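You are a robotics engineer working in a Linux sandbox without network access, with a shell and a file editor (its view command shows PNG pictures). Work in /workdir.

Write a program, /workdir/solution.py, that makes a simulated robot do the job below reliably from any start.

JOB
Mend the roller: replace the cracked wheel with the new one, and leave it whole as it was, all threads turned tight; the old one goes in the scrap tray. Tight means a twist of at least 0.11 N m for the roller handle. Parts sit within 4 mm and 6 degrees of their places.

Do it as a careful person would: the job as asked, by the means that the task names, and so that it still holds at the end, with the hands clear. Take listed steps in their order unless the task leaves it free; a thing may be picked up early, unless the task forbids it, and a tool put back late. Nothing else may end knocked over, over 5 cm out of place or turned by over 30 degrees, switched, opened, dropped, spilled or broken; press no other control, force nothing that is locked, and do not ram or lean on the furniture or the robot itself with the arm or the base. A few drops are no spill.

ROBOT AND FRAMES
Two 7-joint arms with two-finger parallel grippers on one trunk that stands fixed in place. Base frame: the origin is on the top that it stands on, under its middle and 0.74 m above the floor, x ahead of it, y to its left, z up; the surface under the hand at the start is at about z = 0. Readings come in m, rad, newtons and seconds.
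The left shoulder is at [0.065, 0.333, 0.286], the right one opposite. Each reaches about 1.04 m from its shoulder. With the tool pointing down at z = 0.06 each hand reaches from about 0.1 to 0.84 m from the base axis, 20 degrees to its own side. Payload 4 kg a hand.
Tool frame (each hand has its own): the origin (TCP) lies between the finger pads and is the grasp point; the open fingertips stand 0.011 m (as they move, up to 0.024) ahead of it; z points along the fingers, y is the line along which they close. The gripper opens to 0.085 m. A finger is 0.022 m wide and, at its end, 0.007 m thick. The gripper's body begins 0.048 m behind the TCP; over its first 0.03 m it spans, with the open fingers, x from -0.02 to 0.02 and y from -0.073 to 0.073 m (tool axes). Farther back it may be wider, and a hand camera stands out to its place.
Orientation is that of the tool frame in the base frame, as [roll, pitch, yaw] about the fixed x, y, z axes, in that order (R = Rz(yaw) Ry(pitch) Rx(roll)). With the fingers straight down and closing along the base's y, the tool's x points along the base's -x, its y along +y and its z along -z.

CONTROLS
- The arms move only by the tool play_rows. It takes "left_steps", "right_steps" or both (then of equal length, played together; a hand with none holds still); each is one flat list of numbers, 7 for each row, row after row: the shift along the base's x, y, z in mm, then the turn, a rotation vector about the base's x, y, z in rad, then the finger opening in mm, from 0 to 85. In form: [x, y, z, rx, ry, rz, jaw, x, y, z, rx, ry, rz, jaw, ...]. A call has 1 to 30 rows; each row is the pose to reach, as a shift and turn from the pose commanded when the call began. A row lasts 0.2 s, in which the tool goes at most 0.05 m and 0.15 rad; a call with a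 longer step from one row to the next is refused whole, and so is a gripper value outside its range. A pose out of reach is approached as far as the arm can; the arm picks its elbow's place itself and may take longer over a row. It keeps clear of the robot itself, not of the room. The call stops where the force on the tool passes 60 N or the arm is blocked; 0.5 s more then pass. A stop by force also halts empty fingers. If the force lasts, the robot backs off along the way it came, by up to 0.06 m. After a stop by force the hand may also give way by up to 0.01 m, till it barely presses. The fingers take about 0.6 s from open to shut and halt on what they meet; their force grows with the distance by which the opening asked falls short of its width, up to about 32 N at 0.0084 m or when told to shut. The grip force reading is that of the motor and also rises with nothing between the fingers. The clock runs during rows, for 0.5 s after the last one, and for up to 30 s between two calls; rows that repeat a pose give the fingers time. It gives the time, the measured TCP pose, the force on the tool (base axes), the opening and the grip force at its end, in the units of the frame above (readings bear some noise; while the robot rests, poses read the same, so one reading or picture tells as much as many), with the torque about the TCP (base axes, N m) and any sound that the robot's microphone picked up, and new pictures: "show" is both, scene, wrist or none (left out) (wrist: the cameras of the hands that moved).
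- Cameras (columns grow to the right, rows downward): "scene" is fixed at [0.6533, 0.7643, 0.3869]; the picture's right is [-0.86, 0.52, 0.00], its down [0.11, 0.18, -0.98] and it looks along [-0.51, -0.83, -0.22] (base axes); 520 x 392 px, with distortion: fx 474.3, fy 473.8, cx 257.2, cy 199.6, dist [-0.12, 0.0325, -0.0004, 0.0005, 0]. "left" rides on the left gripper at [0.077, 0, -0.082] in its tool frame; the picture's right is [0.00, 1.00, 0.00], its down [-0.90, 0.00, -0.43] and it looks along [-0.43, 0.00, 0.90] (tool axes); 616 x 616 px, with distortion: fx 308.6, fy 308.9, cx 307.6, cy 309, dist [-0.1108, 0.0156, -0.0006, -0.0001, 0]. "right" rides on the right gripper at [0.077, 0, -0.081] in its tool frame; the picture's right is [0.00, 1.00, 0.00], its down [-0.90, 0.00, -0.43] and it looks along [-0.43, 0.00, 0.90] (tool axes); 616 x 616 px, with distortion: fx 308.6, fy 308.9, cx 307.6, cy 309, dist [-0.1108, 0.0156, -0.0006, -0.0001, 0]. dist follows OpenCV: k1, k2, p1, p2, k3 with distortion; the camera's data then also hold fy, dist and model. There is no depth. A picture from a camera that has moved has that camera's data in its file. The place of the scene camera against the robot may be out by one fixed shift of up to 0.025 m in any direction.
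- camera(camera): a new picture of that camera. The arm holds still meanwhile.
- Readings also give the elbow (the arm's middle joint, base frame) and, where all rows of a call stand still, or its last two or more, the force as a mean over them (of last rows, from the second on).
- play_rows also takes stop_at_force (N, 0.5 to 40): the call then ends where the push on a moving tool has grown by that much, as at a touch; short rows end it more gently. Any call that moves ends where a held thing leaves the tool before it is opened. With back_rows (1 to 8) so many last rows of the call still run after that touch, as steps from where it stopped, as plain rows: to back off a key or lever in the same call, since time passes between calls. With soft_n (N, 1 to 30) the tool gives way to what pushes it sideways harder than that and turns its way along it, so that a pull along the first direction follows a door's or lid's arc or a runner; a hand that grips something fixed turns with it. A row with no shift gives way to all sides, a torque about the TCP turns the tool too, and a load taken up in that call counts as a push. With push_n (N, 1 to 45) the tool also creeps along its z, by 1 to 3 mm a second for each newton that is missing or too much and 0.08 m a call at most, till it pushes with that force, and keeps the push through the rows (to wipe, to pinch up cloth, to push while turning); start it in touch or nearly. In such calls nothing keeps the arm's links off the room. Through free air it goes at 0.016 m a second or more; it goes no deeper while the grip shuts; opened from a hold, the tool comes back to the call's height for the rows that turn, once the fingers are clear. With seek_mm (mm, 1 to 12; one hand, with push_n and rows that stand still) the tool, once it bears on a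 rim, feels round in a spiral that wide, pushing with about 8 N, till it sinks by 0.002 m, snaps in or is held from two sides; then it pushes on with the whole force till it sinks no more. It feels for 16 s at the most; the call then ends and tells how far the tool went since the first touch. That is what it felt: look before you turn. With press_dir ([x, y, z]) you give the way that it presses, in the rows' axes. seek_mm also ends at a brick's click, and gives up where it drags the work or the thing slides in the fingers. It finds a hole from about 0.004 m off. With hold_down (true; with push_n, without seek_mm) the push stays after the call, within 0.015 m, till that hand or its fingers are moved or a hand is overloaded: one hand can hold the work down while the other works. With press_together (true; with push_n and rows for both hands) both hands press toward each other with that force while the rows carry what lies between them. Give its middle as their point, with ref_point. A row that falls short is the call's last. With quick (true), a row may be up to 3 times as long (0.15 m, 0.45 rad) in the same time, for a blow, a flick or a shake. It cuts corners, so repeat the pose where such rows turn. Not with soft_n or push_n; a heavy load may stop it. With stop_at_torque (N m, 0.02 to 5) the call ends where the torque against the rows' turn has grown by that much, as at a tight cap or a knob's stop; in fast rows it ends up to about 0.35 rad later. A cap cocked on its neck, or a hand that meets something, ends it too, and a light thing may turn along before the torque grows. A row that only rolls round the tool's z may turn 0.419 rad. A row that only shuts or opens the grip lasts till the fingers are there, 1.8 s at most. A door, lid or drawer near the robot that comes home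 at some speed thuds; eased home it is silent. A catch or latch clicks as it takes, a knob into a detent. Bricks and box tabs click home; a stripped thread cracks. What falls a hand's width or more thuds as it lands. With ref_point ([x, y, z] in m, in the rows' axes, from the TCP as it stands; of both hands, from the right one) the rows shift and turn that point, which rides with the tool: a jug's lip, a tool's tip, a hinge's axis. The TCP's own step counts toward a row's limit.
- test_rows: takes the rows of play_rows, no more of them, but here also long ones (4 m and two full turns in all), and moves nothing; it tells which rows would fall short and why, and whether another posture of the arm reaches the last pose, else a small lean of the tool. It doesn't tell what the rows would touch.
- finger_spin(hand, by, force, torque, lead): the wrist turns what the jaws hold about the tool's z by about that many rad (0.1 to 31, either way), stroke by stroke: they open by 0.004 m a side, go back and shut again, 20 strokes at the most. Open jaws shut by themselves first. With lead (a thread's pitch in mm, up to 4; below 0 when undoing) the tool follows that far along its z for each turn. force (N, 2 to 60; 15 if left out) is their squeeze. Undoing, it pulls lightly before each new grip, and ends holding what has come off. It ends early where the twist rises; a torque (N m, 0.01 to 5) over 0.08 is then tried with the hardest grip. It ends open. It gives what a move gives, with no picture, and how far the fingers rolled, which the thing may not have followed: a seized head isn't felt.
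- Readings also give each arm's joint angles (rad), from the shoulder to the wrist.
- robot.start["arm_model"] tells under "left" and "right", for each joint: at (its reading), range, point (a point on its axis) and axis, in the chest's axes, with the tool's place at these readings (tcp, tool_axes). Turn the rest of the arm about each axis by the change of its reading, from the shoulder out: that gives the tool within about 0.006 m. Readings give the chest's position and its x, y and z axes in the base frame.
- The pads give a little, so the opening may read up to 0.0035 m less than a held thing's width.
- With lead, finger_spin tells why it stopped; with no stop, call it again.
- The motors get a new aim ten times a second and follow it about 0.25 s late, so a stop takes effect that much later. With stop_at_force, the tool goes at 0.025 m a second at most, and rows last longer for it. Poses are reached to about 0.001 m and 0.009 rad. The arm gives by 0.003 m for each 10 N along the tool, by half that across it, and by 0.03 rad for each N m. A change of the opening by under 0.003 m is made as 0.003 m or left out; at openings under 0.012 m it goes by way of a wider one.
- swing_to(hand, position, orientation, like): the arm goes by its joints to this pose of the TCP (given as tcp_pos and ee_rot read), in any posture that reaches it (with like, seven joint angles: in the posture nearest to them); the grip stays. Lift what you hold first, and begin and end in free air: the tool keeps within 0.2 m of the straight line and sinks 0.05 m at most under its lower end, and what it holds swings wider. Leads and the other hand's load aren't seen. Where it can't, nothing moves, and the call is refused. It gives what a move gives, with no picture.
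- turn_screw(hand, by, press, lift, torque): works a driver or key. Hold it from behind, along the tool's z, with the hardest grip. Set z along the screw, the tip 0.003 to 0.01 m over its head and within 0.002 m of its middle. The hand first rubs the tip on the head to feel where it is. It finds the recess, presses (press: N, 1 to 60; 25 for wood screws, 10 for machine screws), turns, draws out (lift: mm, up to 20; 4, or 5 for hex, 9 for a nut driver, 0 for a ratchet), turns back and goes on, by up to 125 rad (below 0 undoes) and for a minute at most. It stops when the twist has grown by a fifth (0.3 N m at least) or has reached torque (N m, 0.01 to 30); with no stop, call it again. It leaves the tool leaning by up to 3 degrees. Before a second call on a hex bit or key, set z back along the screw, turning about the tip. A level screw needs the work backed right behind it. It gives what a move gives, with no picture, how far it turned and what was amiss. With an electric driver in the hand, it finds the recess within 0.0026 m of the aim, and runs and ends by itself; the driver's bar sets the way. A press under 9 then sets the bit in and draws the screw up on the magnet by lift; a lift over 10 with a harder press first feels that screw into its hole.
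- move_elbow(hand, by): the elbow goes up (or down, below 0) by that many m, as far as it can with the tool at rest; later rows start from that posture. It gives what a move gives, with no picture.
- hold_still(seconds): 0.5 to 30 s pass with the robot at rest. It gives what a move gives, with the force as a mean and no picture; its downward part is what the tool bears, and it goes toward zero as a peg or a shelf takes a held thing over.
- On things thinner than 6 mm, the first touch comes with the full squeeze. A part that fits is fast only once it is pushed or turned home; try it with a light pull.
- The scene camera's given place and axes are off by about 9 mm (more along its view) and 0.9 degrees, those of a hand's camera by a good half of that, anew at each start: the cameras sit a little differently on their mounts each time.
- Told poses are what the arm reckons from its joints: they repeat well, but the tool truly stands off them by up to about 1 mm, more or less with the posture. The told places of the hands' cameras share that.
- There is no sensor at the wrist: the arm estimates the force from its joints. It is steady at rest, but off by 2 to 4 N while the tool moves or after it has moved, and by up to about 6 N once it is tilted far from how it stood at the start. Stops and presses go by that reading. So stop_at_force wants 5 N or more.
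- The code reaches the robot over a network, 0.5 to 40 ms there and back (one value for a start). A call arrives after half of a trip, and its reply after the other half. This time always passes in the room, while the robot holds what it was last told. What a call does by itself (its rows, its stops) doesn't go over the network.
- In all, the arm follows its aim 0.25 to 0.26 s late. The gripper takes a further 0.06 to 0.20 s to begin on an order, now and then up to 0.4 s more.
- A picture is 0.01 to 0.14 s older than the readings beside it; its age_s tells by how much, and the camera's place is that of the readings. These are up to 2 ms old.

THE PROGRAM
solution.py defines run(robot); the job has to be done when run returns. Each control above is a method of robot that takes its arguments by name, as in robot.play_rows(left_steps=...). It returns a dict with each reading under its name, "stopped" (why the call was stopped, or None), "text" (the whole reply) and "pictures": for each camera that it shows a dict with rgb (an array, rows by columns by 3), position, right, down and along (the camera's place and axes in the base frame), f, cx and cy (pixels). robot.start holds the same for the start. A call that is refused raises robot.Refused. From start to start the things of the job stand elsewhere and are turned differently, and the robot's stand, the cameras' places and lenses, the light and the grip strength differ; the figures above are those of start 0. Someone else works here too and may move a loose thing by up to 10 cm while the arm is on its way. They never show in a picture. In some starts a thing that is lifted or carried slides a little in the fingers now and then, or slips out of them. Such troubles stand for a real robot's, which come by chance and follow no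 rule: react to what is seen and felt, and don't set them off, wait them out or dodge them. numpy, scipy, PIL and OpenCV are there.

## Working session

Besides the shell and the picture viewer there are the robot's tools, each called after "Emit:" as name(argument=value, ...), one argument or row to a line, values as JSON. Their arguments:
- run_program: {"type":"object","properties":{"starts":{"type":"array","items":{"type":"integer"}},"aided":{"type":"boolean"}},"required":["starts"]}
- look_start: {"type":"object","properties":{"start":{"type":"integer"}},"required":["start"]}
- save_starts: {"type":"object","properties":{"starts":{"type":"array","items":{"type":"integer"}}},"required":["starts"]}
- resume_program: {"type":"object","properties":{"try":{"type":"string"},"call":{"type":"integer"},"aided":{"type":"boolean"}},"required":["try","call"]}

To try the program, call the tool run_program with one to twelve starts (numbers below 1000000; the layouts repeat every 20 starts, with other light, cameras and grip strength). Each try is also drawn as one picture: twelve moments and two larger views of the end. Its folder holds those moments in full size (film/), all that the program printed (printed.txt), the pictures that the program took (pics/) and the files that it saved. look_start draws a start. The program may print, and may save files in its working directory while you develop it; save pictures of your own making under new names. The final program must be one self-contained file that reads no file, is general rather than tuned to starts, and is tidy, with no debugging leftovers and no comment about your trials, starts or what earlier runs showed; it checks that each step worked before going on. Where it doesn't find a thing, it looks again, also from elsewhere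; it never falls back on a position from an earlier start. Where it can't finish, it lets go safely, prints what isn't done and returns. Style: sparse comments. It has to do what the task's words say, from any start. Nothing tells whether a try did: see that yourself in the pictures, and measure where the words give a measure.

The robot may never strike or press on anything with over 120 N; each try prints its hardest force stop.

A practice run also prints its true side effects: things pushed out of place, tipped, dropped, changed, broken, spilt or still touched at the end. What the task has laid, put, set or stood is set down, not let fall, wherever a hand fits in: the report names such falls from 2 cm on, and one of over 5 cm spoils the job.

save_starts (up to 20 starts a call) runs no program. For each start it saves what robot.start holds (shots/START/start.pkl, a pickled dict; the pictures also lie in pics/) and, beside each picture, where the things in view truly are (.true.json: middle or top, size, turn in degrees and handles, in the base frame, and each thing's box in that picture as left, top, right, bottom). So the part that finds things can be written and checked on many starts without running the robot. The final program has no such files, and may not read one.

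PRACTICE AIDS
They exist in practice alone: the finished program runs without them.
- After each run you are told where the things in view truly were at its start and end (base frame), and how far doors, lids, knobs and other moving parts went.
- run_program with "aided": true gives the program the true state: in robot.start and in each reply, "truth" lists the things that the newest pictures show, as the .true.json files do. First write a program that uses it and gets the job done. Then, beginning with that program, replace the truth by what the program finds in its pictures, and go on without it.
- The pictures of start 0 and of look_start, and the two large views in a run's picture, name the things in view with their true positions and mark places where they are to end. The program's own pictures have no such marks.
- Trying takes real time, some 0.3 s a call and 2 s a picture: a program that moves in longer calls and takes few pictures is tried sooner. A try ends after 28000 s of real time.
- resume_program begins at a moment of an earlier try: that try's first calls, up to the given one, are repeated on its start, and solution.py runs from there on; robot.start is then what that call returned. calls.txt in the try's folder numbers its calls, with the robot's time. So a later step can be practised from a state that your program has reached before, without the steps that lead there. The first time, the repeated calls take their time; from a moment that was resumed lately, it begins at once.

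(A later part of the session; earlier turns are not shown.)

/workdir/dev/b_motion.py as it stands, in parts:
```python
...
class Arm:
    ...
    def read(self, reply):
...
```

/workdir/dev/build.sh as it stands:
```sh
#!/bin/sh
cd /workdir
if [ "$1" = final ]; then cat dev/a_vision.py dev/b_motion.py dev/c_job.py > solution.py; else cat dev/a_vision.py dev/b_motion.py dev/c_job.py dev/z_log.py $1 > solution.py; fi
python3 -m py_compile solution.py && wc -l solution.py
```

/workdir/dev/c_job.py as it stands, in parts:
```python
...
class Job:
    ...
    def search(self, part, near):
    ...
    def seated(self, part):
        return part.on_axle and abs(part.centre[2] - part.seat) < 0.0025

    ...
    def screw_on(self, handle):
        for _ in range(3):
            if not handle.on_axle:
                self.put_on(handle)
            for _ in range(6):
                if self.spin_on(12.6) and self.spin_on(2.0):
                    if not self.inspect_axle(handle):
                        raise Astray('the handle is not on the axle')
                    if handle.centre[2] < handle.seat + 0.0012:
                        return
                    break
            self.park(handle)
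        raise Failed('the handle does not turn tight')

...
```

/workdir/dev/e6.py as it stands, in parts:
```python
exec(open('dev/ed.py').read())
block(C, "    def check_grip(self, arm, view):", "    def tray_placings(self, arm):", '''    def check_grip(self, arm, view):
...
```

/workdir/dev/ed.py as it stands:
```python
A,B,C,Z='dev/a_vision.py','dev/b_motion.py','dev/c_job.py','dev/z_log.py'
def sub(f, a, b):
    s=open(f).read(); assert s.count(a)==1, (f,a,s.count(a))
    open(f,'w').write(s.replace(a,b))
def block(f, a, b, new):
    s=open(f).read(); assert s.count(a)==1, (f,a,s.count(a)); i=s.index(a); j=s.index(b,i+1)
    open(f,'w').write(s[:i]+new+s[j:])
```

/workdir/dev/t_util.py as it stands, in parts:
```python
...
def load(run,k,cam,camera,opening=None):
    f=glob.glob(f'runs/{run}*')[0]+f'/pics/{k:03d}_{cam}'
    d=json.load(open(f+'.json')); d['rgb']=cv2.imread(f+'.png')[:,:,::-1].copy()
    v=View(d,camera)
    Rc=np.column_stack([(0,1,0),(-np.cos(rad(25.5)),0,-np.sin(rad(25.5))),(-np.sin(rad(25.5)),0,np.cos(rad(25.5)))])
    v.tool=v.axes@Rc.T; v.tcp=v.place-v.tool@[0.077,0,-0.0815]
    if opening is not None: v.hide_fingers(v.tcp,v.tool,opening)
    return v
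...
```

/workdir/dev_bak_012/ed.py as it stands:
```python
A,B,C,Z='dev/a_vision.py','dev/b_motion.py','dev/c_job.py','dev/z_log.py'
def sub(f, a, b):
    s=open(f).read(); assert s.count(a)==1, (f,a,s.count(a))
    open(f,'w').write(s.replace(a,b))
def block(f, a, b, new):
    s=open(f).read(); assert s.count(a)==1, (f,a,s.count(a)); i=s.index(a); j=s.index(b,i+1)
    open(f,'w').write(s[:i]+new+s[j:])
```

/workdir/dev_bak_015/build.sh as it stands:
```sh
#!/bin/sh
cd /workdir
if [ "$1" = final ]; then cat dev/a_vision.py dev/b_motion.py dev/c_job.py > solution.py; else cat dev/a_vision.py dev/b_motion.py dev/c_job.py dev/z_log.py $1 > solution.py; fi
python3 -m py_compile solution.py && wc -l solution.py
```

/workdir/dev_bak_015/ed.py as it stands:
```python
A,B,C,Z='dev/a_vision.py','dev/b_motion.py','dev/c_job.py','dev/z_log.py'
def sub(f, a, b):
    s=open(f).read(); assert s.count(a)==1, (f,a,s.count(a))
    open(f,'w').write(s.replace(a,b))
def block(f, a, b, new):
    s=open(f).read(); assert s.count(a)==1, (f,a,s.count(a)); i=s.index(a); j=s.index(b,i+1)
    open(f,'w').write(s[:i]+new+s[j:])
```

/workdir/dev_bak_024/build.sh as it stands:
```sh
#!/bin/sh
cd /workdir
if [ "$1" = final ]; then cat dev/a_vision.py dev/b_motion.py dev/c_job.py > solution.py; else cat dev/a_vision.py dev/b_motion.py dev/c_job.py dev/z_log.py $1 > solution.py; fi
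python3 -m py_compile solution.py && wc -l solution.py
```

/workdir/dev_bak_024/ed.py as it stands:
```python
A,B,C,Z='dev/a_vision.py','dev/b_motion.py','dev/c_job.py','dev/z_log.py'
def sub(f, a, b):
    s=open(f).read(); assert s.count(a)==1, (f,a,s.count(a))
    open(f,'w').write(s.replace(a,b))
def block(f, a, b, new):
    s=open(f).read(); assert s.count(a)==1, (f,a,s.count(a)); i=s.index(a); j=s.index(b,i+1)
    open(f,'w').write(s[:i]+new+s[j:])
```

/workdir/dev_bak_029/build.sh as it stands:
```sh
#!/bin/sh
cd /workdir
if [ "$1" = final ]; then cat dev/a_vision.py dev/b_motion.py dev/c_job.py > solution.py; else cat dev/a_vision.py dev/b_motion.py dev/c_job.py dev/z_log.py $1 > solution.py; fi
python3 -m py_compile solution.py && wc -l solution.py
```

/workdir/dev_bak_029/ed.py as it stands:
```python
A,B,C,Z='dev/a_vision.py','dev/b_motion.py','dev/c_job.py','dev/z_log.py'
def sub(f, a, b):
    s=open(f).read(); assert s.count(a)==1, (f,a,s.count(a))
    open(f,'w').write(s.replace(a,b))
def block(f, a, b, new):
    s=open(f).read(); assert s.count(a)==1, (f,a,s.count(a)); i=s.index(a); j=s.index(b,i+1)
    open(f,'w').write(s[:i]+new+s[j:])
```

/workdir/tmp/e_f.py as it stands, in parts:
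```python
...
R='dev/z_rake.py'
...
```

Emit:
run_program(
  starts=[41,45,55,47,56,72],
  aided=true,
)

```text
start 41: the program ran to its end; ended at 728 s after 500 calls; force stops 0; side effects: none; picture: runs/031_start41/film.png
truly, at the start (base frame, m): wheel middle [0.198, -0.05, 0.09], turned -90.0 degrees; spacer middle [0.198, -0.05, 0.102], turned -90.0 degrees; wheel middle [0.198, -0.05, 0.114], turned -90.0 degrees; spacer middle [0.198, -0.05, 0.126], turned -90.0 degrees; wheel middle [0.181, -0.189, 0.006], turned 82.0 degrees; spacer middle [0.198, -0.05, 0.149], turned -90.0 degrees; wheel middle [0.198, -0.05, 0.161], turned -90.0 degrees; spacer middle [0.198, -0.05, 0.173], turned -90.0 degrees; wheel middle [0.198, -0.05, 0.185], turned -90.0 degrees; roller handle middle [0.198, -0.05, 0.229], turned -90.0 degrees; cracked wheel middle [0.198, -0.05, 0.138], turned -90.0 degrees; scrap tray top [0.218, 0.17, 0.004], turned -90.0 degrees; dough roller axle middle [0.198, -0.05, 0.107], turned -90.0 degrees; leaflet middle [0.561, -0.383, 0.133], turned -74.0 degrees
truly, at the end (base frame, m): wheel middle [0.198, -0.05, 0.09], turned -89.0 degrees; spacer middle [0.198, -0.05, 0.102], turned -89.0 degrees; wheel middle [0.198, -0.05, 0.114], turned -89.0 degrees; spacer middle [0.198, -0.05, 0.126], turned -89.0 degrees; wheel middle [0.198, -0.05, 0.138], turned 55.0 degrees; spacer middle [0.198, -0.05, 0.149], turned -89.0 degrees; wheel middle [0.198, -0.05, 0.161], turned -89.0 degrees; spacer middle [0.198, -0.05, 0.173], turned -70.0 degrees; wheel middle [0.198, -0.05, 0.185], turned -88.0 degrees; roller handle middle [0.198, -0.05, 0.229], turned -49.0 degrees; cracked wheel middle [0.212, 0.172, 0.01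], turned -36.0 degrees; scrap tray top [0.218, 0.17, 0.004], turned -90.0 degrees; leaflet middle [0.561, -0.383, 0.133], turned -74.0 degrees
The roller is mended and the cracked wheel lies in the scrap tray.
END sim 728 cpu 34 pics 58

start 45: the program ran to its end; ended at 1184 s after 760 calls; force stops 0; side effects: none; picture: runs/031_start45/film.png
truly, at the start (base frame, m): wheel middle [0.198, 0.25, 0.09], turned -90.0 degrees; spacer middle [0.198, 0.25, 0.102], turned -90.0 degrees; wheel middle [0.198, 0.25, 0.114], turned -90.0 degrees; spacer middle [0.198, 0.25, 0.126], turned -90.0 degrees; wheel middle [0.271, 0.093, 0.006], turned -90.0 degrees; spacer middle [0.198, 0.25, 0.149], turned -90.0 degrees; wheel middle [0.198, 0.25, 0.161], turned -90.0 degrees; spacer middle [0.198, 0.25, 0.173], turned -90.0 degrees; wheel middle [0.198, 0.25, 0.185], turned -90.0 degrees; roller handle middle [0.198, 0.25, 0.229], turned -90.0 degrees; cracked wheel middle [0.198, 0.25, 0.138], turned -90.0 degrees; scrap tray top [0.218, 0.47, 0.004], turned -90.0 degrees; leaflet middle [0.506, -0.003, 0.133], turned -108.0 degrees; dough roller axle middle [0.198, 0.25, 0.107], turned -90.0 degrees; scrap tray middle [0.218, 0.47, 0.013], turned -90.0 degrees
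truly, at the end (base frame, m): wheel middle [0.198, 0.25, 0.09], turned -89.0 degrees; spacer middle [0.198, 0.25, 0.102], turned -89.0 degrees; wheel middle [0.198, 0.25, 0.114], turned -89.0 degrees; spacer middle [0.198, 0.25, 0.126], turned -89.0 degrees; wheel middle [0.198, 0.25, 0.138], turned -89.0 degrees; spacer middle [0.198, 0.25, 0.149], turned -77.0 degrees; wheel middle [0.198, 0.25, 0.161], turned -90.0 degrees; spacer middle [0.198, 0.25, 0.173], turned -166.0 degrees; wheel middle [0.198, 0.25, 0.185], turned -89.0 degrees; roller handle middle [0.198, 0.25, 0.229], turned 43.0 degrees; cracked wheel middle [0.23, 0.472, 0.01], turned 1.0 degrees; scrap tray top [0.218, 0.47, 0.004], turned -90.0 degrees
The roller is mended and the cracked wheel lies in the scrap tray.
END sim 1184 cpu 48 pics 83

start 55: the program ran to its end; ended at 914 s after 640 calls; force stops 0; side effects: none; picture: runs/031_start55/film.png
truly, at the start (base frame, m): wheel middle [0.198, 0.3, 0.09], turned -90.0 degrees; spacer middle [0.198, 0.3, 0.102], turned -90.0 degrees; wheel middle [0.198, 0.3, 0.114], turned -90.0 degrees; spacer middle [0.198, 0.3, 0.126], turned -90.0 degrees; wheel middle [0.318, 0.268, 0.006], turned 131.0 degrees; spacer middle [0.198, 0.3, 0.149], turned -90.0 degrees; wheel middle [0.198, 0.3, 0.161], turned -90.0 degrees; spacer middle [0.198, 0.3, 0.173], turned -90.0 degrees; wheel middle [0.198, 0.3, 0.185], turned -90.0 degrees; roller handle middle [0.198, 0.3, 0.229], turned -90.0 degrees; cracked wheel middle [0.198, 0.3, 0.138], turned -90.0 degrees; scrap tray top [0.218, 0.52, 0.004], turned -90.0 degrees; dough roller axle middle [0.198, 0.3, 0.107], turned -90.0 degrees
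truly, at the end (base frame, m): wheel middle [0.198, 0.3, 0.09], turned -90.0 degrees; spacer middle [0.198, 0.3, 0.102], turned -90.0 degrees; wheel middle [0.198, 0.3, 0.114], turned -90.0 degrees; spacer middle [0.198, 0.3, 0.126], turned -90.0 degrees; wheel middle [0.198, 0.3, 0.138], turned -162.0 degrees; spacer middle [0.198, 0.3, 0.149], turned -48.0 degrees; wheel middle [0.198, 0.3, 0.161], turned -90.0 degrees; spacer middle [0.198, 0.3, 0.173], turned -50.0 degrees; wheel middle [0.198, 0.3, 0.185], turned -162.0 degrees; roller handle middle [0.198, 0.3, 0.229], turned 110.0 degrees; cracked wheel middle [0.232, 0.524, 0.01], turned -73.0 degrees; scrap tray top [0.218, 0.52, 0.004], turned -90.0 degrees
The roller is mended and the cracked wheel lies in the scrap tray.
END sim 914 cpu 47 pics 69

start 47: the program ran to its end; ended at 826 s after 567 calls; force stops 0; side effects: none; picture: runs/031_start47/film.png
truly, at the start (base frame, m): wheel middle [0.5, -0.052, 0.09], turned 0.0 degrees; spacer middle [0.5, -0.052, 0.102], turned 0.0 degrees; wheel middle [0.5, -0.052, 0.114], turned 0.0 degrees; spacer middle [0.5, -0.052, 0.126], turned 0.0 degrees; wheel middle [0.511, 0.058, 0.006], turned 113.0 degrees; spacer middle [0.5, -0.052, 0.149], turned 0.0 degrees; wheel middle [0.5, -0.052, 0.161], turned 0.0 degrees; spacer middle [0.5, -0.052, 0.173], turned 0.0 degrees; wheel middle [0.5, -0.052, 0.185], turned 0.0 degrees; roller handle middle [0.5, -0.052, 0.229], turned 0.0 degrees; cracked wheel middle [0.5, -0.052, 0.138], turned 0.0 degrees; scrap tray top [0.28, -0.032, 0.004], turned 0.0 degrees; dough roller axle middle [0.5, -0.052, 0.107], turned 0.0 degrees
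truly, at the end (base frame, m): wheel middle [0.5, -0.052, 0.09], turned -1.0 degrees; spacer middle [0.5, -0.052, 0.102], turned -1.0 degrees; wheel middle [0.5, -0.052, 0.114], turned -1.0 degrees; spacer middle [0.5, -0.052, 0.126], turned -1.0 degrees; wheel middle [0.5, -0.052, 0.138], turned 70.0 degrees; spacer middle [0.5, -0.052, 0.149], turned 16.0 degrees; wheel middle [0.5, -0.052, 0.161], turned -38.0 degrees; spacer middle [0.5, -0.052, 0.173], turned -15.0 degrees; wheel middle [0.5, -0.052, 0.185], turned -37.0 degrees; roller handle middle [0.5, -0.052, 0.229], turned -177.0 degrees; cracked wheel middle [0.282, -0.033, 0.01], turned 49.0 degrees; scrap tray top [0.28, -0.032, 0.004], turned 0.0 degrees
the spacer slipped from the fingers; looking again
the spacer was not gripped squarely; looking again
The roller is mended and the cracked wheel lies in the scrap tray.
END sim 826 cpu 42 pics 68

start 56: the program ran to its end; ended at 857 s after 571 calls; force stops 0; side effects: none; picture: runs/031_start56/film.png
truly, at the start (base frame, m): wheel middle [0.198, 0.2, 0.09], turned -90.0 degrees; spacer middle [0.198, 0.2, 0.102], turned -90.0 degrees; wheel middle [0.198, 0.2, 0.114], turned -90.0 degrees; spacer middle [0.198, 0.2, 0.126], turned -90.0 degrees; wheel middle [0.306, 0.136, 0.006], turned -159.0 degrees; spacer middle [0.198, 0.2, 0.149], turned -90.0 degrees; wheel middle [0.198, 0.2, 0.161], turned -90.0 degrees; spacer middle [0.198, 0.2, 0.173], turned -90.0 degrees; wheel middle [0.198, 0.2, 0.185], turned -90.0 degrees; roller handle middle [0.198, 0.2, 0.229], turned -90.0 degrees; cracked wheel middle [0.198, 0.2, 0.138], turned -90.0 degrees; scrap tray top [0.218, 0.42, 0.004], turned -90.0 degrees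; leaflet middle [0.566, -0.082, 0.133], turned -76.0 degrees; dough roller axle middle [0.198, 0.2, 0.107], turned -90.0 degrees
truly, at the end (base frame, m): wheel middle [0.198, 0.2, 0.09], turned -89.0 degrees; spacer middle [0.198, 0.2, 0.102], turned -89.0 degrees; wheel middle [0.198, 0.2, 0.114], turned -89.0 degrees; spacer middle [0.198, 0.2, 0.126], turned -89.0 degrees; wheel middle [0.198, 0.2, 0.138], turned -125.0 degrees; spacer middle [0.198, 0.2, 0.149], turned -102.0 degrees; wheel middle [0.198, 0.2, 0.161], turned -90.0 degrees; spacer middle [0.198, 0.2, 0.173], turned -102.0 degrees; wheel middle [0.198, 0.2, 0.185], turned -90.0 degrees; roller handle middle [0.198, 0.2, 0.229], turned -55.0 degrees; cracked wheel middle [0.23, 0.422, 0.01], turned -144.0 degrees; scrap tray top [0.218, 0.42, 0.004], turned -90.0 degrees; leaflet middle [0.566, -0.082, 0.133], turned -76.0 degrees
the wheel was not gripped squarely; looking again
The roller is mended and the cracked wheel lies in the scrap tray.
END sim 857 cpu 51 pics 68

start 72: the program ran to its end; ended at 795 s after 531 calls; force stops 0; side effects: none; picture: runs/031_start72/film.png
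truly, at the start (base frame, m): wheel middle [0.2, 0.052, 0.09], turned 180.0 degrees; spacer middle [0.2, 0.052, 0.102], turned 180.0 degrees; wheel middle [0.2, 0.052, 0.114], turned 180.0 degrees; spacer middle [0.2, 0.052, 0.126], turned 180.0 degrees; wheel middle [0.246, -0.058, 0.006], turned -113.0 degrees; spacer middle [0.2, 0.052, 0.149], turned 180.0 degrees; wheel middle [0.2, 0.052, 0.161], turned 180.0 degrees; spacer middle [0.2, 0.052, 0.173], turned 180.0 degrees; wheel middle [0.2, 0.052, 0.185], turned 180.0 degrees; roller handle middle [0.2, 0.052, 0.229], turned 180.0 degrees; cracked wheel middle [0.2, 0.052, 0.138], turned 180.0 degrees; scrap tray top [0.42, 0.032, 0.004], turned 180.0 degrees; scrap tray middle [0.42, 0.032, 0.013], turned 180.0 degrees; dough roller axle middle [0.2, 0.052, 0.107], turned 180.0 degrees
truly, at the end (base frame, m): wheel middle [0.2, 0.052, 0.09], turned -179.0 degrees; spacer middle [0.2, 0.052, 0.102], turned -179.0 degrees; wheel middle [0.2, 0.052, 0.114], turned -179.0 degrees; spacer middle [0.2, 0.052, 0.126], turned -179.0 degrees; wheel middle [0.2, 0.052, 0.138], turned -107.0 degrees; spacer middle [0.2, 0.052, 0.149], turned 168.0 degrees; wheel middle [0.2, 0.052, 0.161], turned -179.0 degrees; spacer middle [0.2, 0.052, 0.173], turned -162.0 degrees; wheel middle [0.2, 0.052, 0.185], turned -180.0 degrees; roller handle middle [0.2, 0.052, 0.229], turned 167.0 degrees; cracked wheel middle [0.421, 0.036, 0.01], turned -126.0 degrees; scrap tray top [0.42, 0.032, 0.004], turned 180.0 degrees
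the new wheel was not gripped squarely; looking again
The roller is mended and the cracked wheel lies in the scrap tray.
END sim 795 cpu 40 pics 64
```

```bash
cd /workdir && for s in 41 45 55 47 56 72; do echo "== $s"; grep -E "SPOIL|SLID" runs/031_start$s/log.txt | cut -c1-60 | tr '\n' ';'; echo; done; echo; grep -E "^ *[0-9.]+ [A-Z]|in hand" runs/031_start45/log.txt | cut -c1-150 | tail -48
```

```text
== 41
 158.8 SPOIL handle [0.4, -0.3, 22.1] 19 -12; 162.7   SLID; 369.5 SPOIL spacer [-1.1, -0.0, 19.7] 8 -13; 405.5 SPOIL wheel [0.1, 0.0, 15.8] 10 17; 473.3 SPOIL wheel [0.5, -0.0, 15.5] 10 5; 505.9 SPOIL handle [0.2, 0.0, 22.0] 19 -18;
== 45
 195.7 SPOIL handle [0.2, -0.1, 22.5] 15 -18; 199.8   SLID; 283.1 SPOIL wheel [-0.3, -0.0, 10.8] 11 -11; 287.6   SLID; 623.9 SPOIL handle [0.0, -0.0, 21.4] 14 9;
== 55
 207.8 SPOIL handle [-0.1, -0.7, 22.2] 15 -9; 211.2   SLID; 237.1 SPOIL wheel [0.4, 0.0, 10.7] 7 9; 241.0   SLID; 351.4 SPOIL cracked wheel [1.0, -0.0, 11.0] 7 1; 355.8   SLID; 598.7 SPOIL spacer [0.5, 0.0, 19.7] 11 17; 671.6 SPOIL wheel [-0.3, 0.0, 17.0] 10 -4;
== 47
 173.5 SPOIL handle [-1.0, 0.2, 23.2] 18 15; 176.9   SLID; 327.3 SPOIL cracked wheel [-0.2, -0.0, 11.2] 11 15; 339.2   SLID; 591.6 SPOIL handle [-0.1, 0.0, 21.0] 16 16;
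== 56
 163.6 SPOIL handle [-0.0, -0.5, 22.5] 21 -12; 167.7   SLID; 311.2 SPOIL cracked wheel [-0.4, 0.0, 11.0] 9 -1; 315.1   SLID; 417.9 SPOIL new wheel [0.0, 0.0, 15.5] 8 14; 621.2 SPOIL handle [-0.2, 0.0, 21.5] 22 9;
== 72
 166.7 SPOIL handle [0.2, -0.2, 22.3] 16 11; 170.4   SLID; 253.9 SPOIL wheel [0.4, -0.0, 11.3] 12 -17; 258.5   SLID; 316.6 SPOIL cracked wheel [0.0, -0.0, 11.0] 10 -17; 326.5   SLID; 400.6 SPOIL new wheel [0.5, 0.0, 16.4] 9 4; 511.4 SPOIL spacer [0.3, -0.0, 19.4] 8 16;

 199.8   in hand handle True [0.6, -0.5, 21.2] axis [1.2, 0.4] yaw 0.2 q=0.93 | T roller  [366.0, 222.0, 231.0] 11 19 [365.3, 222.3, 232.2]
 203.1   in hand handle True [0.1, -0.8, 22.7] axis [0.3, 0.3] yaw 0.3 q=0.99 | T roller  [360.0, 222.0, 243.0] 6 1 [359.1, 222.3, 243.6]
 211.6 PARK ['wheel']
 225.2 SET_DOWN ['right']
 228.8   in hand wheel True [-0.8, -0.8, 12.0] axis [0.4, 1.8] yaw -0.3 q=0.94 | T wheel [184.0, -2.0, 239.0] -12 2 [183.0, -2.1, 237.9]
 237.7 PARK ['spacer']
 252.2 SET_DOWN ['right']
 255.8   in hand spacer True [0.6, -0.4, 17.4] axis [0.2, 0.2] yaw 0.1 q=0.64 | T spacer [136.0, 110.0, 230.0] 13 0 [136.9, 111.0, 232.5]
 263.9 PARK ['wheel']
 283.1 SPOIL wheel [-0.3, -0.0, 10.8] 11 -11
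 283.1 SET_DOWN ['right']
 287.6   in hand wheel False [-0.6, -0.5, 10.8] axis [0.2, 1.8] yaw -0.3 q=0.90 | T wheel [297.0, -32.0, 240.0] -12 11 [296.1, -31.7, 238.6]
 292.6   in hand wheel True [-0.7, -0.7, 10.8] axis [0.2, 2.2] yaw -0.2 q=0.91 | T wheel [265.0, -98.0, 241.0] -12 2 [263.7, -97.6, 239.7]
 300.3 PARK ['spacer']
 316.0 SET_DOWN ['right']
 320.4   in hand spacer True [0.8, -0.2, 19.7] axis [-0.1, -0.1] yaw -0.1 q=1.00 | T spacer [40.0, 158.0, 229.0] -5 0 [39.0, 158.6, 229.8]
 327.9 SCRAP ['cracked wheel']
 345.1 DROP_OFF ['right']
 345.1 SET_DOWN ['right', 'left']
 349.5   in hand cracked wheel False [-0.9, -0.6, 11.0] axis [30.7, 0.8] yaw -0.4 q=0.98 | T cracked [328.0, -3.0, 241.0] 0 1 [327.6, -1.9, 239.3]
 407.4 DROP_OFF ['left']
 420.4   in hand cracked wheel True [1.7, -1.0, 13.8] axis [0.4, -1.1] yaw -0.3 q=0.90 | T cracked [231.0, 473.0, 235.0] 0 12 [232.7, 473.1, 236.6]
 428.7 MOUNT ['new wheel']
 451.2 THREAD ['new wheel']
 455.1   in hand new wheel True [-0.5, -0.6, 16.5] axis [-0.0, 1.0] yaw 0.1 q=0.94 | T wheel [152.0, 235.0, 233.0] -18 2 [150.0, 235.3, 232.2]
 473.0 MOUNT ['spacer']
 486.0 THREAD ['spacer']
 490.5   in hand spacer True [0.1, -0.7, 19.6] axis [0.0, 0.6] yaw 0.1 q=1.00 | T spacer [198.0, 199.0, 232.0] -5 0 [196.7, 200.2, 232.2]
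 508.3 MOUNT ['wheel']
 522.9 THREAD ['wheel']
 527.5   in hand wheel True [0.3, -0.8, 17.3] axis [0.2, 0.2] yaw -0.2 q=0.92 | T wheel [169.0, 210.0, 232.0] -18 2 [167.0, 209.6, 231.3]
 544.5 MOUNT ['spacer']
 557.3 THREAD ['spacer']
 561.2   in hand spacer True [0.5, -0.4, 18.7] axis [-0.1, 0.6] yaw 0.1 q=1.00 | T spacer [197.0, 200.0, 232.0] 14 0 [196.5, 200.5, 232.1]
 577.4 MOUNT ['wheel']
 591.4 THREAD ['wheel']
 595.6   in hand wheel True [-0.2, -0.7, 16.6] axis [0.4, 0.7] yaw -0.3 q=0.93 | T wheel [150.0, 235.0, 231.0] -18 2 [148.2, 235.6, 230.5]
 611.2 SCREW_ON ['handle']
 623.9 SPOIL handle [0.0, -0.0, 21.4] 14 9
 623.9 THREAD ['handle']
 627.8   in hand handle True [1.4, -0.5, 19.9] axis [1.5, 0.6] yaw -0.7 q=0.93 | T roller  [214.0, 201.0, 248.0] -11 9 [212.7, 202.5, 248.7]
 821.8 PARK ['handle']
 959.0   in hand handle True [1.4, 0.2, 23.6] axis [0.8, 0.2] yaw 0.2 q=0.95 | T roller  [198.0, 250.0, 283.0] -5 0 [197.1, 249.9, 284.0]
 959.0 SET_DOWN ['right']
 963.5   in hand handle True [1.8, -0.7, 23.4] axis [0.5, 0.2] yaw -0.3 q=1.00 | T roller  [360.0, 222.0, 244.0] 7 1 [359.8, 223.1, 244.8]
 982.4 THREAD ['handle']
 986.3   in hand handle True [0.2, -0.7, 21.7] axis [-0.2, 0.8] yaw -0.0 q=0.81 | T roller  [156.0, 222.0, 261.0] 8 0 [155.0, 221.8, 259.7]
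1176.9 WITHDRAW []
```

```bash
cd /workdir && awk '$1>=623 && $1<=830' runs/031_start45/log.txt | cut -c1-330 | sed 's/q=\[.*//' ; echo ....;  awk '$1>=985' runs/031_start45/log.txt | grep -E "!|fit axle handle" | cut -c1-300
```

```text
 623.9 SPOIL handle [0.0, -0.0, 21.4] 14 9
 623.9 THREAD ['handle']
 627.0   reach r 20 c=0.09 [212.2, 204.2, 269.0] [-0.3, -9.0, 108.0] 
 627.8   in hand handle True [1.4, -0.5, 19.9] axis [1.5, 0.6] yaw -0.7 q=0.93 | T roller  [214.0, 201.0, 248.0] -11 9 [212.7, 202.5, 248.7]
 627.8   fit axle wheel 1 [196.8, 250.0, 184.7] yaw -17.7 tilt 0.2 q=0.76 | T wheel [198.0, 250.0, 185.0] -18 0
 629.3   reach r 20 c=0.02 [197.6, 248.2, 281.6] [-0.3, 1.6, 107.5] 
 634.4   let go [197.9, 248.3, 254.0] [-0.5, 1.8, 107.4]
 636.8   reach r 36 c=0.36 [196.4, 251.0, 299.2] [-0.2, 0.2, 100.1] 
 640.9   reach r 36 c=0.48 [197.7, 250.3, 300.4] [0.4, -0.3, 19.7] 
 641.6   fit axle handle 2 [196.8, 250.9, 234.8] yaw -0.0 tilt 0.0 q=0.99 | T roller  [198.0, 250.0, 234.0] -12 0
 645.8   reach r 20 c=0.72 [196.7, 251.2, 290.1] [-0.3, -0.0, 126.1] 
 646.5   fit axle handle 1 [196.6, 251.0, 235.0] yaw -0.0 tilt 0.4 q=0.94 | T roller  [198.0, 250.0, 234.0] -12 0
 647.9   reach r 20 c=0.58 [197.1, 251.1, 290.7] [0.1, -0.0, 126.1] 
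 701.8   ! r  ['fingers rolled: 12.601'] [195.7, 250.3, 254.0] [0.1, 0.0, -56.3] o=38.4 f [-0.7, -0.6, -0.4]
 710.7   reach r 20 c=0.84 [196.5, 251.1, 291.2] [-0.2, 0.3, 125.9] 
 711.4   fit axle handle 1 [197.2, 250.4, 232.6] yaw -0.5 tilt 0.4 q=0.93 | T roller  [198.0, 250.0, 232.0] -12 0
 712.8   reach r 20 c=0.56 [197.8, 250.3, 289.2] [0.1, -0.2, 125.8] 
 766.5   ! r  ['fingers rolled: 12.601'] [196.1, 249.8, 251.7] [-0.1, -0.6, -56.4] o=38.4 f [-0.2, -0.3, -0.4]
 775.4   reach r 20 c=0.81 [197.2, 250.7, 288.6] [0.1, 0.2, 126.1] 
 776.1   fit axle handle 1 [197.0, 250.5, 230.2] yaw 0.5 tilt 0.5 q=0.93 | T roller  [198.0, 250.0, 229.0] -12 0
 777.5   reach r 20 c=0.57 [197.3, 250.2, 285.6] [0.3, -0.2, 125.9] 
 792.7   ! r the twist at the wrist rose to the torque asked for ['fingers rolled: 0.035'] [197.0, 250.6, 250.2] [0.1, 0.3, 115.5] o=38.0 f [-1.1, 0.5, -0.7]
 796.2   reach r 20 c=0.58 [197.5, 250.7, 286.5] [0.3, -0.1, 125.9] 
 796.9   fit axle handle 1 [196.9, 250.8, 229.9] yaw -1.4 tilt 0.4 q=0.93 | T roller  [198.0, 250.0, 229.0] -14 0
 798.3   reach r 20 c=0.57 [196.8, 251.1, 285.8] [-0.4, -0.0, 125.9] 
 813.5   ! r the twist at the wrist rose to the torque asked for ['fingers rolled: 0.052'] [196.2, 250.9, 251.2] [-0.1, -0.0, 116.7] o=38.4 f [-0.8, 0.7, -0.1]
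 817.0   reach r 36 c=0.29 [197.7, 251.2, 300.3] [0.2, 0.3, 119.9] 
 821.1   reach r 36 c=0.40 [197.0, 250.4, 300.2] [0.0, -0.1, 40.0] 
 821.8   fit axle handle 2 [197.1, 250.8, 230.3] yaw -0.4 tilt 0.1 q=0.96 | T roller  [198.0, 250.0, 229.0] -13 0
 821.8 PARK ['handle']
 825.5   reach r 20 c=0.65 [197.2, 250.8, 285.8] [-0.2, -0.2, -53.9] 
 826.2   fit axle handle 1 [197.3, 250.4, 230.2] yaw 0.0 tilt 0.4 q=1.00 | T roller  [198.0, 250.0, 229.0] -13 0
 827.6   reach r 20 c=0.51 [197.1, 250.4, 286.0] [0.2, 0.1, -53.9] 
....
1000.5   fit axle handle 2 [197.4, 250.3, 235.0] yaw -0.3 tilt 0.1 q=0.96 | T roller  [198.0, 250.0, 234.0] 9 0
1002.5   fit axle handle 1 [197.1, 250.0, 234.8] yaw 0.8 tilt 0.4 q=0.94 | T roller  [198.0, 250.0, 234.0] 9 0
1057.9   ! r  ['fingers rolled: 12.601'] [196.7, 248.7, 253.0] [0.1, 0.1, -55.6] o=38.0 f [-0.9, 0.0, 0.1]
1067.5   fit axle handle 1 [197.1, 250.7, 232.4] yaw 1.5 tilt 0.4 q=0.93 | T roller  [198.0, 250.0, 232.0] 8 0
1121.5   ! r  ['fingers rolled: 12.601'] [197.0, 249.3, 251.2] [0.8, -0.1, -55.6] o=38.4 f [-0.2, -0.5, -1.8]
1131.3   fit axle handle 1 [197.2, 250.7, 230.0] yaw 0.8 tilt 0.5 q=0.94 | T roller  [198.0, 250.0, 229.0] 9 0
1147.6   ! r the twist at the wrist rose to the torque asked for ['fingers rolled: 0.035'] [197.7, 250.8, 250.5] [-0.3, -0.0, 114.6] o=38.4 f [0.1, -0.9, 0.1]
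1151.8   fit axle handle 1 [197.4, 250.7, 230.2] yaw -0.2 tilt 0.4 q=0.94 | T roller  [198.0, 250.0, 229.0] 7 0
1168.6   ! r the twist at the wrist rose to the torque asked for ['fingers rolled: 0.035'] [197.2, 250.4, 250.6] [0.1, -0.1, 111.7] o=38.0 f [0.0, 0.1, -0.3]
1176.9   fit axle handle 2 [196.9, 250.6, 230.1] yaw 1.0 tilt 0.1 q=0.98 | T roller  [198.0, 250.0, 229.0] 7 0
```

```bash
cd /workdir && python3 - <<'E'
import glob,re,numpy as np
last=[];first=[]
for f in sorted(glob.glob('runs/0[123]*/log.txt')):
    L=open(f).read().splitlines()
    m=[(i,float(re.search(r'\[[-\d.]+, [-\d.]+, ([-\d.]+)\]',l).group(1))) for i,l in enumerate(L) if 'fit axle handle 2' in l]
    for i,z in m:
        prev=[l for l in L[max(0,i-4):i] if 'twist' in l]
        (last if prev else first).append((z,f.split('/')[1]))
for n,a in (('after tightening',last),('put on, not screwed',[x for x in first if 231<x[0]<240])):
    z=np.array([x[0] for x in a]); print(n,len(z),z.mean().round(2),z.std().round(2),np.sort(z)[:6],np.sort(z)[-8:])
print(sorted(last)[-6:])
# seat errors for wheels and spacers after threading
S=np.array([90.2+11.85*k for k in range(9)]); E=[]; Y=[]
for f in sorted(glob.glob('runs/02[0-9]*/log.txt')+glob.glob('runs/03*/log.txt')):
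    for l in open(f):
        m=re.search(r'fit axle (new wheel|wheel|spacer) 2 \[[-\d.]+, [-\d.]+, ([-\d.]+)\].*q=([\d.]+)',l)
        if m and float(m.group(3))>0.4:
            z=float(m.group(2)); E.append((round(z-S[abs(S-z).argmin()],1),m.group(1),float(m.group(3)),f.split('/')[1]))
e=np.array([x[0] for x in E]); print(len(e),e.mean().round(2),e.std().round(2),sorted(E)[:5],sorted(E)[-5:]); print(np.sort([x[2] for x in E])[:12])
E
```

```text
after tightening 46 229.37 0.48 [228.4 228.6 228.7 228.7 228.8 228.8] [230.  230.  230.  230.1 230.1 230.1 230.2 230.3]
put on, not screwed 65 234.51 1.55 [231.1 231.4 231.8 231.9 232.5 232.9] [236.7 237.  237.2 238.1 238.4 238.5 238.7 238.8]
[(230.0, '014_start41'), (230.1, '014_start45'), (230.1, '025_start102'), (230.1, '031_start45'), (230.2, '012_start21'), (230.3, '031_start45')]
105 -0.06 0.48 [(np.float64(-1.2), 'new wheel', 0.64, '031_start47'), (np.float64(-1.2), 'new wheel', 0.65, '025_start108'), (np.float64(-1.2), 'wheel', 0.59, '031_start55'), (np.float64(-1.0), 'wheel', 0.69, '031_start55'), (np.float64(-0.9), 'new wheel', 0.67, '025_start100')] [(np.float64(0.8), 'spacer', 0.84, '030_start46'), (np.float64(0.8), 'spacer', 0.85, '025_start109'), (np.float64(1.2), 'spacer', 0.82, '031_start45'), (np.float64(1.2), 'spacer', 0.88, '025_start102'), (np.float64(1.4), 'spacer', 0.88, '031_start45')]
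[0.57 0.58 0.59 0.6  0.6  0.6  0.61 0.61 0.62 0.63 0.64 0.64]
```

```bash
cd /workdir && python3 - <<'E'
exec(open('dev/ed.py').read())
sub(C, "                    if handle.centre[2] < handle.seat + 0.0012:\n", "                    if self.seated(handle):\n")
import glob,re,numpy as np
files=sorted(glob.glob('runs/01[2-9]*/log.txt')+glob.glob('runs/02*/log.txt')+glob.glob('runs/03*/log.txt'))
G=[];Y=[];Q=[];R=[];H={};SH=[]
for f in files:
    yaw=None; L=open(f).read().splitlines(); sh=[]
    for l in L:
        m=re.search(r'stack yaw ([-\d.]+) .*q=([\d.]+)',l)
        if m: yaw=float(m.group(1)); Q.append(float(m.group(2)))
        m=re.search(r'roller True.*q=([\d.]+)',l)
        if m: R.append(float(m.group(1)))
        m=re.search(r'  grip ([\d.]+)',l)
        if m: G.append(float(m.group(1)))
        m=re.search(r'fit axle (new wheel|wheel) 2 .* yaw ([-\d.]+) .*q=([\d.]+)',l)
        if m and yaw is not None and float(m.group(3))>0.4: Y.append(round((float(m.group(2))-yaw+18)%36-18,1))
        m=re.search(r'shift score ([-\d.]+)',l)
        if m: sh.append(float(m.group(1)))
    SH+=[(round(a-b,2),a,b,f.split('/')[1]) for a,b in zip(sh[::2],sh[1::2])]
G=np.array(G)
for n,w in (('handle/spacer',None),):
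    a=G[(G>15)&(G<24.7)]; b=G[(G>=24.7)&(G<35)]; c=G[G>45]
    for nm,x in (('spacer 19.6..24.6',a),('handle 23.2..28.2',b),('wheel 51.1..56.1',c)): print(nm,len(x),np.percentile(x,[0,1,5,50,95,99,100]))
print('yaw',len(Y),np.std(Y).round(2),sorted(Y)[:5],sorted(Y)[-5:])
print('stack q',np.sort(Q)[:6],'roller q',np.sort(R)[:6])
print('stayed-rose',len(SH),sorted(SH)[:8])
E
```

```text
spacer 19.6..24.6 350 [20.4 22.7 22.7 23.7 24.1 24.2 24.2]
handle 23.2..28.2 1148 [25.2   25.5   25.5   25.9   26.5   26.753 26.8  ]
wheel 51.1..56.1 499 [53.8 53.8 53.9 54.3 54.5 54.5 56.7]
yaw 150 1.29 [-7.0, -4.4, -4.2, -3.2, -3.2] [1.3, 1.5, 1.5, 3.5, 9.2]
stack q [0.65 0.67 0.68 0.68 0.68 0.69] roller q [0.62 0.66 0.68 0.77 0.84 0.85]
stayed-rose 85 [(-0.29, 0.22, 0.51, '031_start45'), (-0.27, 0.25, 0.52, '031_start45'), (-0.26, 0.25, 0.51, '014_start45'), (-0.26, 0.28, 0.54, '013_start25'), (-0.26, 0.31, 0.57, '012_start21'), (-0.21, 0.32, 0.53, '012_start24'), (0.17, 0.43, 0.26, '030_start12132'), (0.19, 0.43, 0.24, '019_start32')]
```

```bash
cd /workdir && grep -H "  roller " runs/0[123]*/log.txt | sed 's/runs\///; s/\/log.txt//' | awk '{print $NF, $0}' | sort | head -8 | cut -c1-170; grep -H "roller False" runs/0[123]*/log.txt | cut -c1-170; python3 - <<'E'
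import pickle,glob,numpy as np
o=[]
for f in sorted(glob.glob('/workdir/runs/02[0-9]*/dump.pkl')+glob.glob('/workdir/runs/03*/dump.pkl')+glob.glob('/workdir/runs/01[4-9]*/dump.pkl')):
    D=pickle.load(open(f,'rb'))
    g={}
    for d in D:
        if d['shape']==2 and d['t']<70 and len(d['a'])>=5: g.setdefault((round(d['t']),len(d['views'])),[]).append(d['q'])
    ks=sorted(g)
    if ks: o.append((f.split('/')[3],[(k[1],round(max(g[k]),2)) for k in ks]))
for n in (0,1,2):
    s=sorted((x[1][n][1],x[0],x[1]) for x in o if len(x[1])>n)
    print(n,len(s),s[:4])
E
```

```text
q=0.51 012_start28: 133.7   roller False right [499.4, -52.0, 228.9] [0.0, 0.0, 0.0, 0.0, 0.0, 0.0] q=0.51
q=0.53 012_start25: 110.7   roller False right [198.4, 250.3, 229.0] [0.0, 0.0, 0.0, 0.0, 0.0, 0.0] q=0.53
q=0.62 012_start21:  33.4   roller True left [198.6, -49.5, 229.0] [0.1, 0.79, 11.65, 0.52, 0.41, 0.7] q=0.62
q=0.66 012_start36:  30.1   roller True right [198.4, 199.4, 228.9] [-2.63, -3.55, -11.99, 0.27, -0.75, 0.62] q=0.66
q=0.68 012_start34:  35.5   roller True right [498.8, -51.2, 229.0] [6.56, 3.67, -7.04, 0.25, 1.21, 0.34] q=0.68
q=0.77 012_start22:  32.9   roller True left [197.0, -49.6, 229.3] [1.22, 1.69, -8.33, -0.67, 0.08, 0.09] q=0.77
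q=0.84 025_start110:  35.1   roller True left [198.2, -51.1, 229.4] [5.6, -3.9, -6.43, -0.16, -0.53, 0.02] q=0.84
q=0.85 013_start20:  35.1   roller True right [200.7, 51.8, 229.1] [2.66, 4.82, 4.34, -0.0, 0.08, -0.93] q=0.85
runs/012_start25/log.txt: 110.7   roller False right [198.4, 250.3, 229.0] [0.0, 0.0, 0.0, 0.0, 0.0, 0.0] q=0.53
runs/012_start28/log.txt: 133.7   roller False right [499.4, -52.0, 228.9] [0.0, 0.0, 0.0, 0.0, 0.0, 0.0] q=0.51
runs/013_start35/log.txt:  22.6   roller False right [197.7, 302.2, 229.0] [0.0, 0.0, 0.0, 0.0, 0.0, 0.0] q=1.00
0 59 [(0.94, '025_start106', [(1, 0.94), (4, 0.94), (7, 0.88)]), (0.98, '014_start57', [(1, 0.98), (4, 0.97), (7, 0.93)]), (1.0, '014_start40', [(1, 1.0), (4, 0.99), (7, 0.99)]), (1.0, '014_start41', [(1, 1.0), (4, 0.99), (7, 0.99)])]
1 59 [(0.89, '025_start110', [(1, 1.0), (4, 0.89), (7, 0.86)]), (0.94, '025_start106', [(1, 0.94), (4, 0.94), (7, 0.88)]), (0.95, '015_start68', [(1, 1.0), (4, 0.95), (7, 0.92)]), (0.95, '024_start68', [(1, 1.0), (4, 0.95), (7, 0.94)])]
2 59 [(0.86, '025_start110', [(1, 1.0), (4, 0.89), (7, 0.86)]), (0.88, '025_start106', [(1, 0.94), (4, 0.94), (7, 0.88)]), (0.92, '015_start68', [(1, 1.0), (4, 0.95), (7, 0.92)]), (0.93, '014_start57', [(1, 0.98), (4, 0.97), (7, 0.93)])]
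```

```bash
cd /workdir && dev/build.sh final && cp solution.py final_032.py && rm -rf dev_bak_032 && cp -r dev dev_bak_032 && diff final_026.py solution.py | grep '^>'
```

```text
1545 solution.py
>         clear = arm.pose[2] + STUD_TOP + 0.013 + 1.5 * part.shape.half - part.centre[2]
>         part = arm.load
>         arm.go(raised(pose, pose[2] + 0.022 + part.shape.half / 2), step=0.025)
>         for wary in [True] * 4 + [False] * 4:
>             view = arm.look()
>             if self.has_slid(arm, view) and wary:
>                 continue
>             bare, seen = self.without_known(arm, view).flat(view.bare(), 0.0)
>             if (seen & patch & (bare < 0.5)).sum() < 40 and self.lower(arm, pose, 0.012 if wary else 0.03):
>         facing = heading(turn.T @ arm.axes[:, 1]) + np.pi / 2
>         turn = turn @ about(z=facing - wrap(facing, SPIKE_STEP if shape is WHEEL else 1e-6))
> 
>         def fit_at(slide, pitches, doubt):
>             centre = arm.pose[:3] + arm.axes @ part.offset - slide * UP
>             turns = [turn @ about(y=pitch) for pitch in rad(pitches)]
>             return Fit(shape, [view], centre, turns, [0.004, 0.0007, 0.004, 0.04, doubt, 0.06], 0.008)
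> 
>         fit = near = fit_at(0, [0], 0.02) if shape is SPACER else fit_at(0, [0, -10, 10, -20, 20], 0.1)
>         if near.quality < 0.68:
>             slid = [fit_at(slide, [pitch], 0.1) for slide in np.arange(0, shape.half + 0.005, 0.005) for pitch in range(-45, 46, 9)]
>             fit = max([near] + slid, key=lambda f: f.quality + 0.12 * (f is near))
>         return fit is near and fit.quality >= 0.5 and abs(part.attitude[2, 2]) > np.cos(rad(17))
> 
>     def has_slid(self, arm, view):
>         part = arm.load
>         offset, axis = part.offset, part.attitude[:, 2]
>         self.check_grip(arm, view)
>         return norm(part.offset - offset) > 0.005 or part.attitude[:, 2] @ axis < np.cos(rad(6))
>         for _ in range(4):
>             view = arm.look()
>             if self.has_slid(arm, view):
>                 continue
>             found = find_tray([self.without_known(arm, view)], centre, 0.14)
>                     if self.seated(handle):
```

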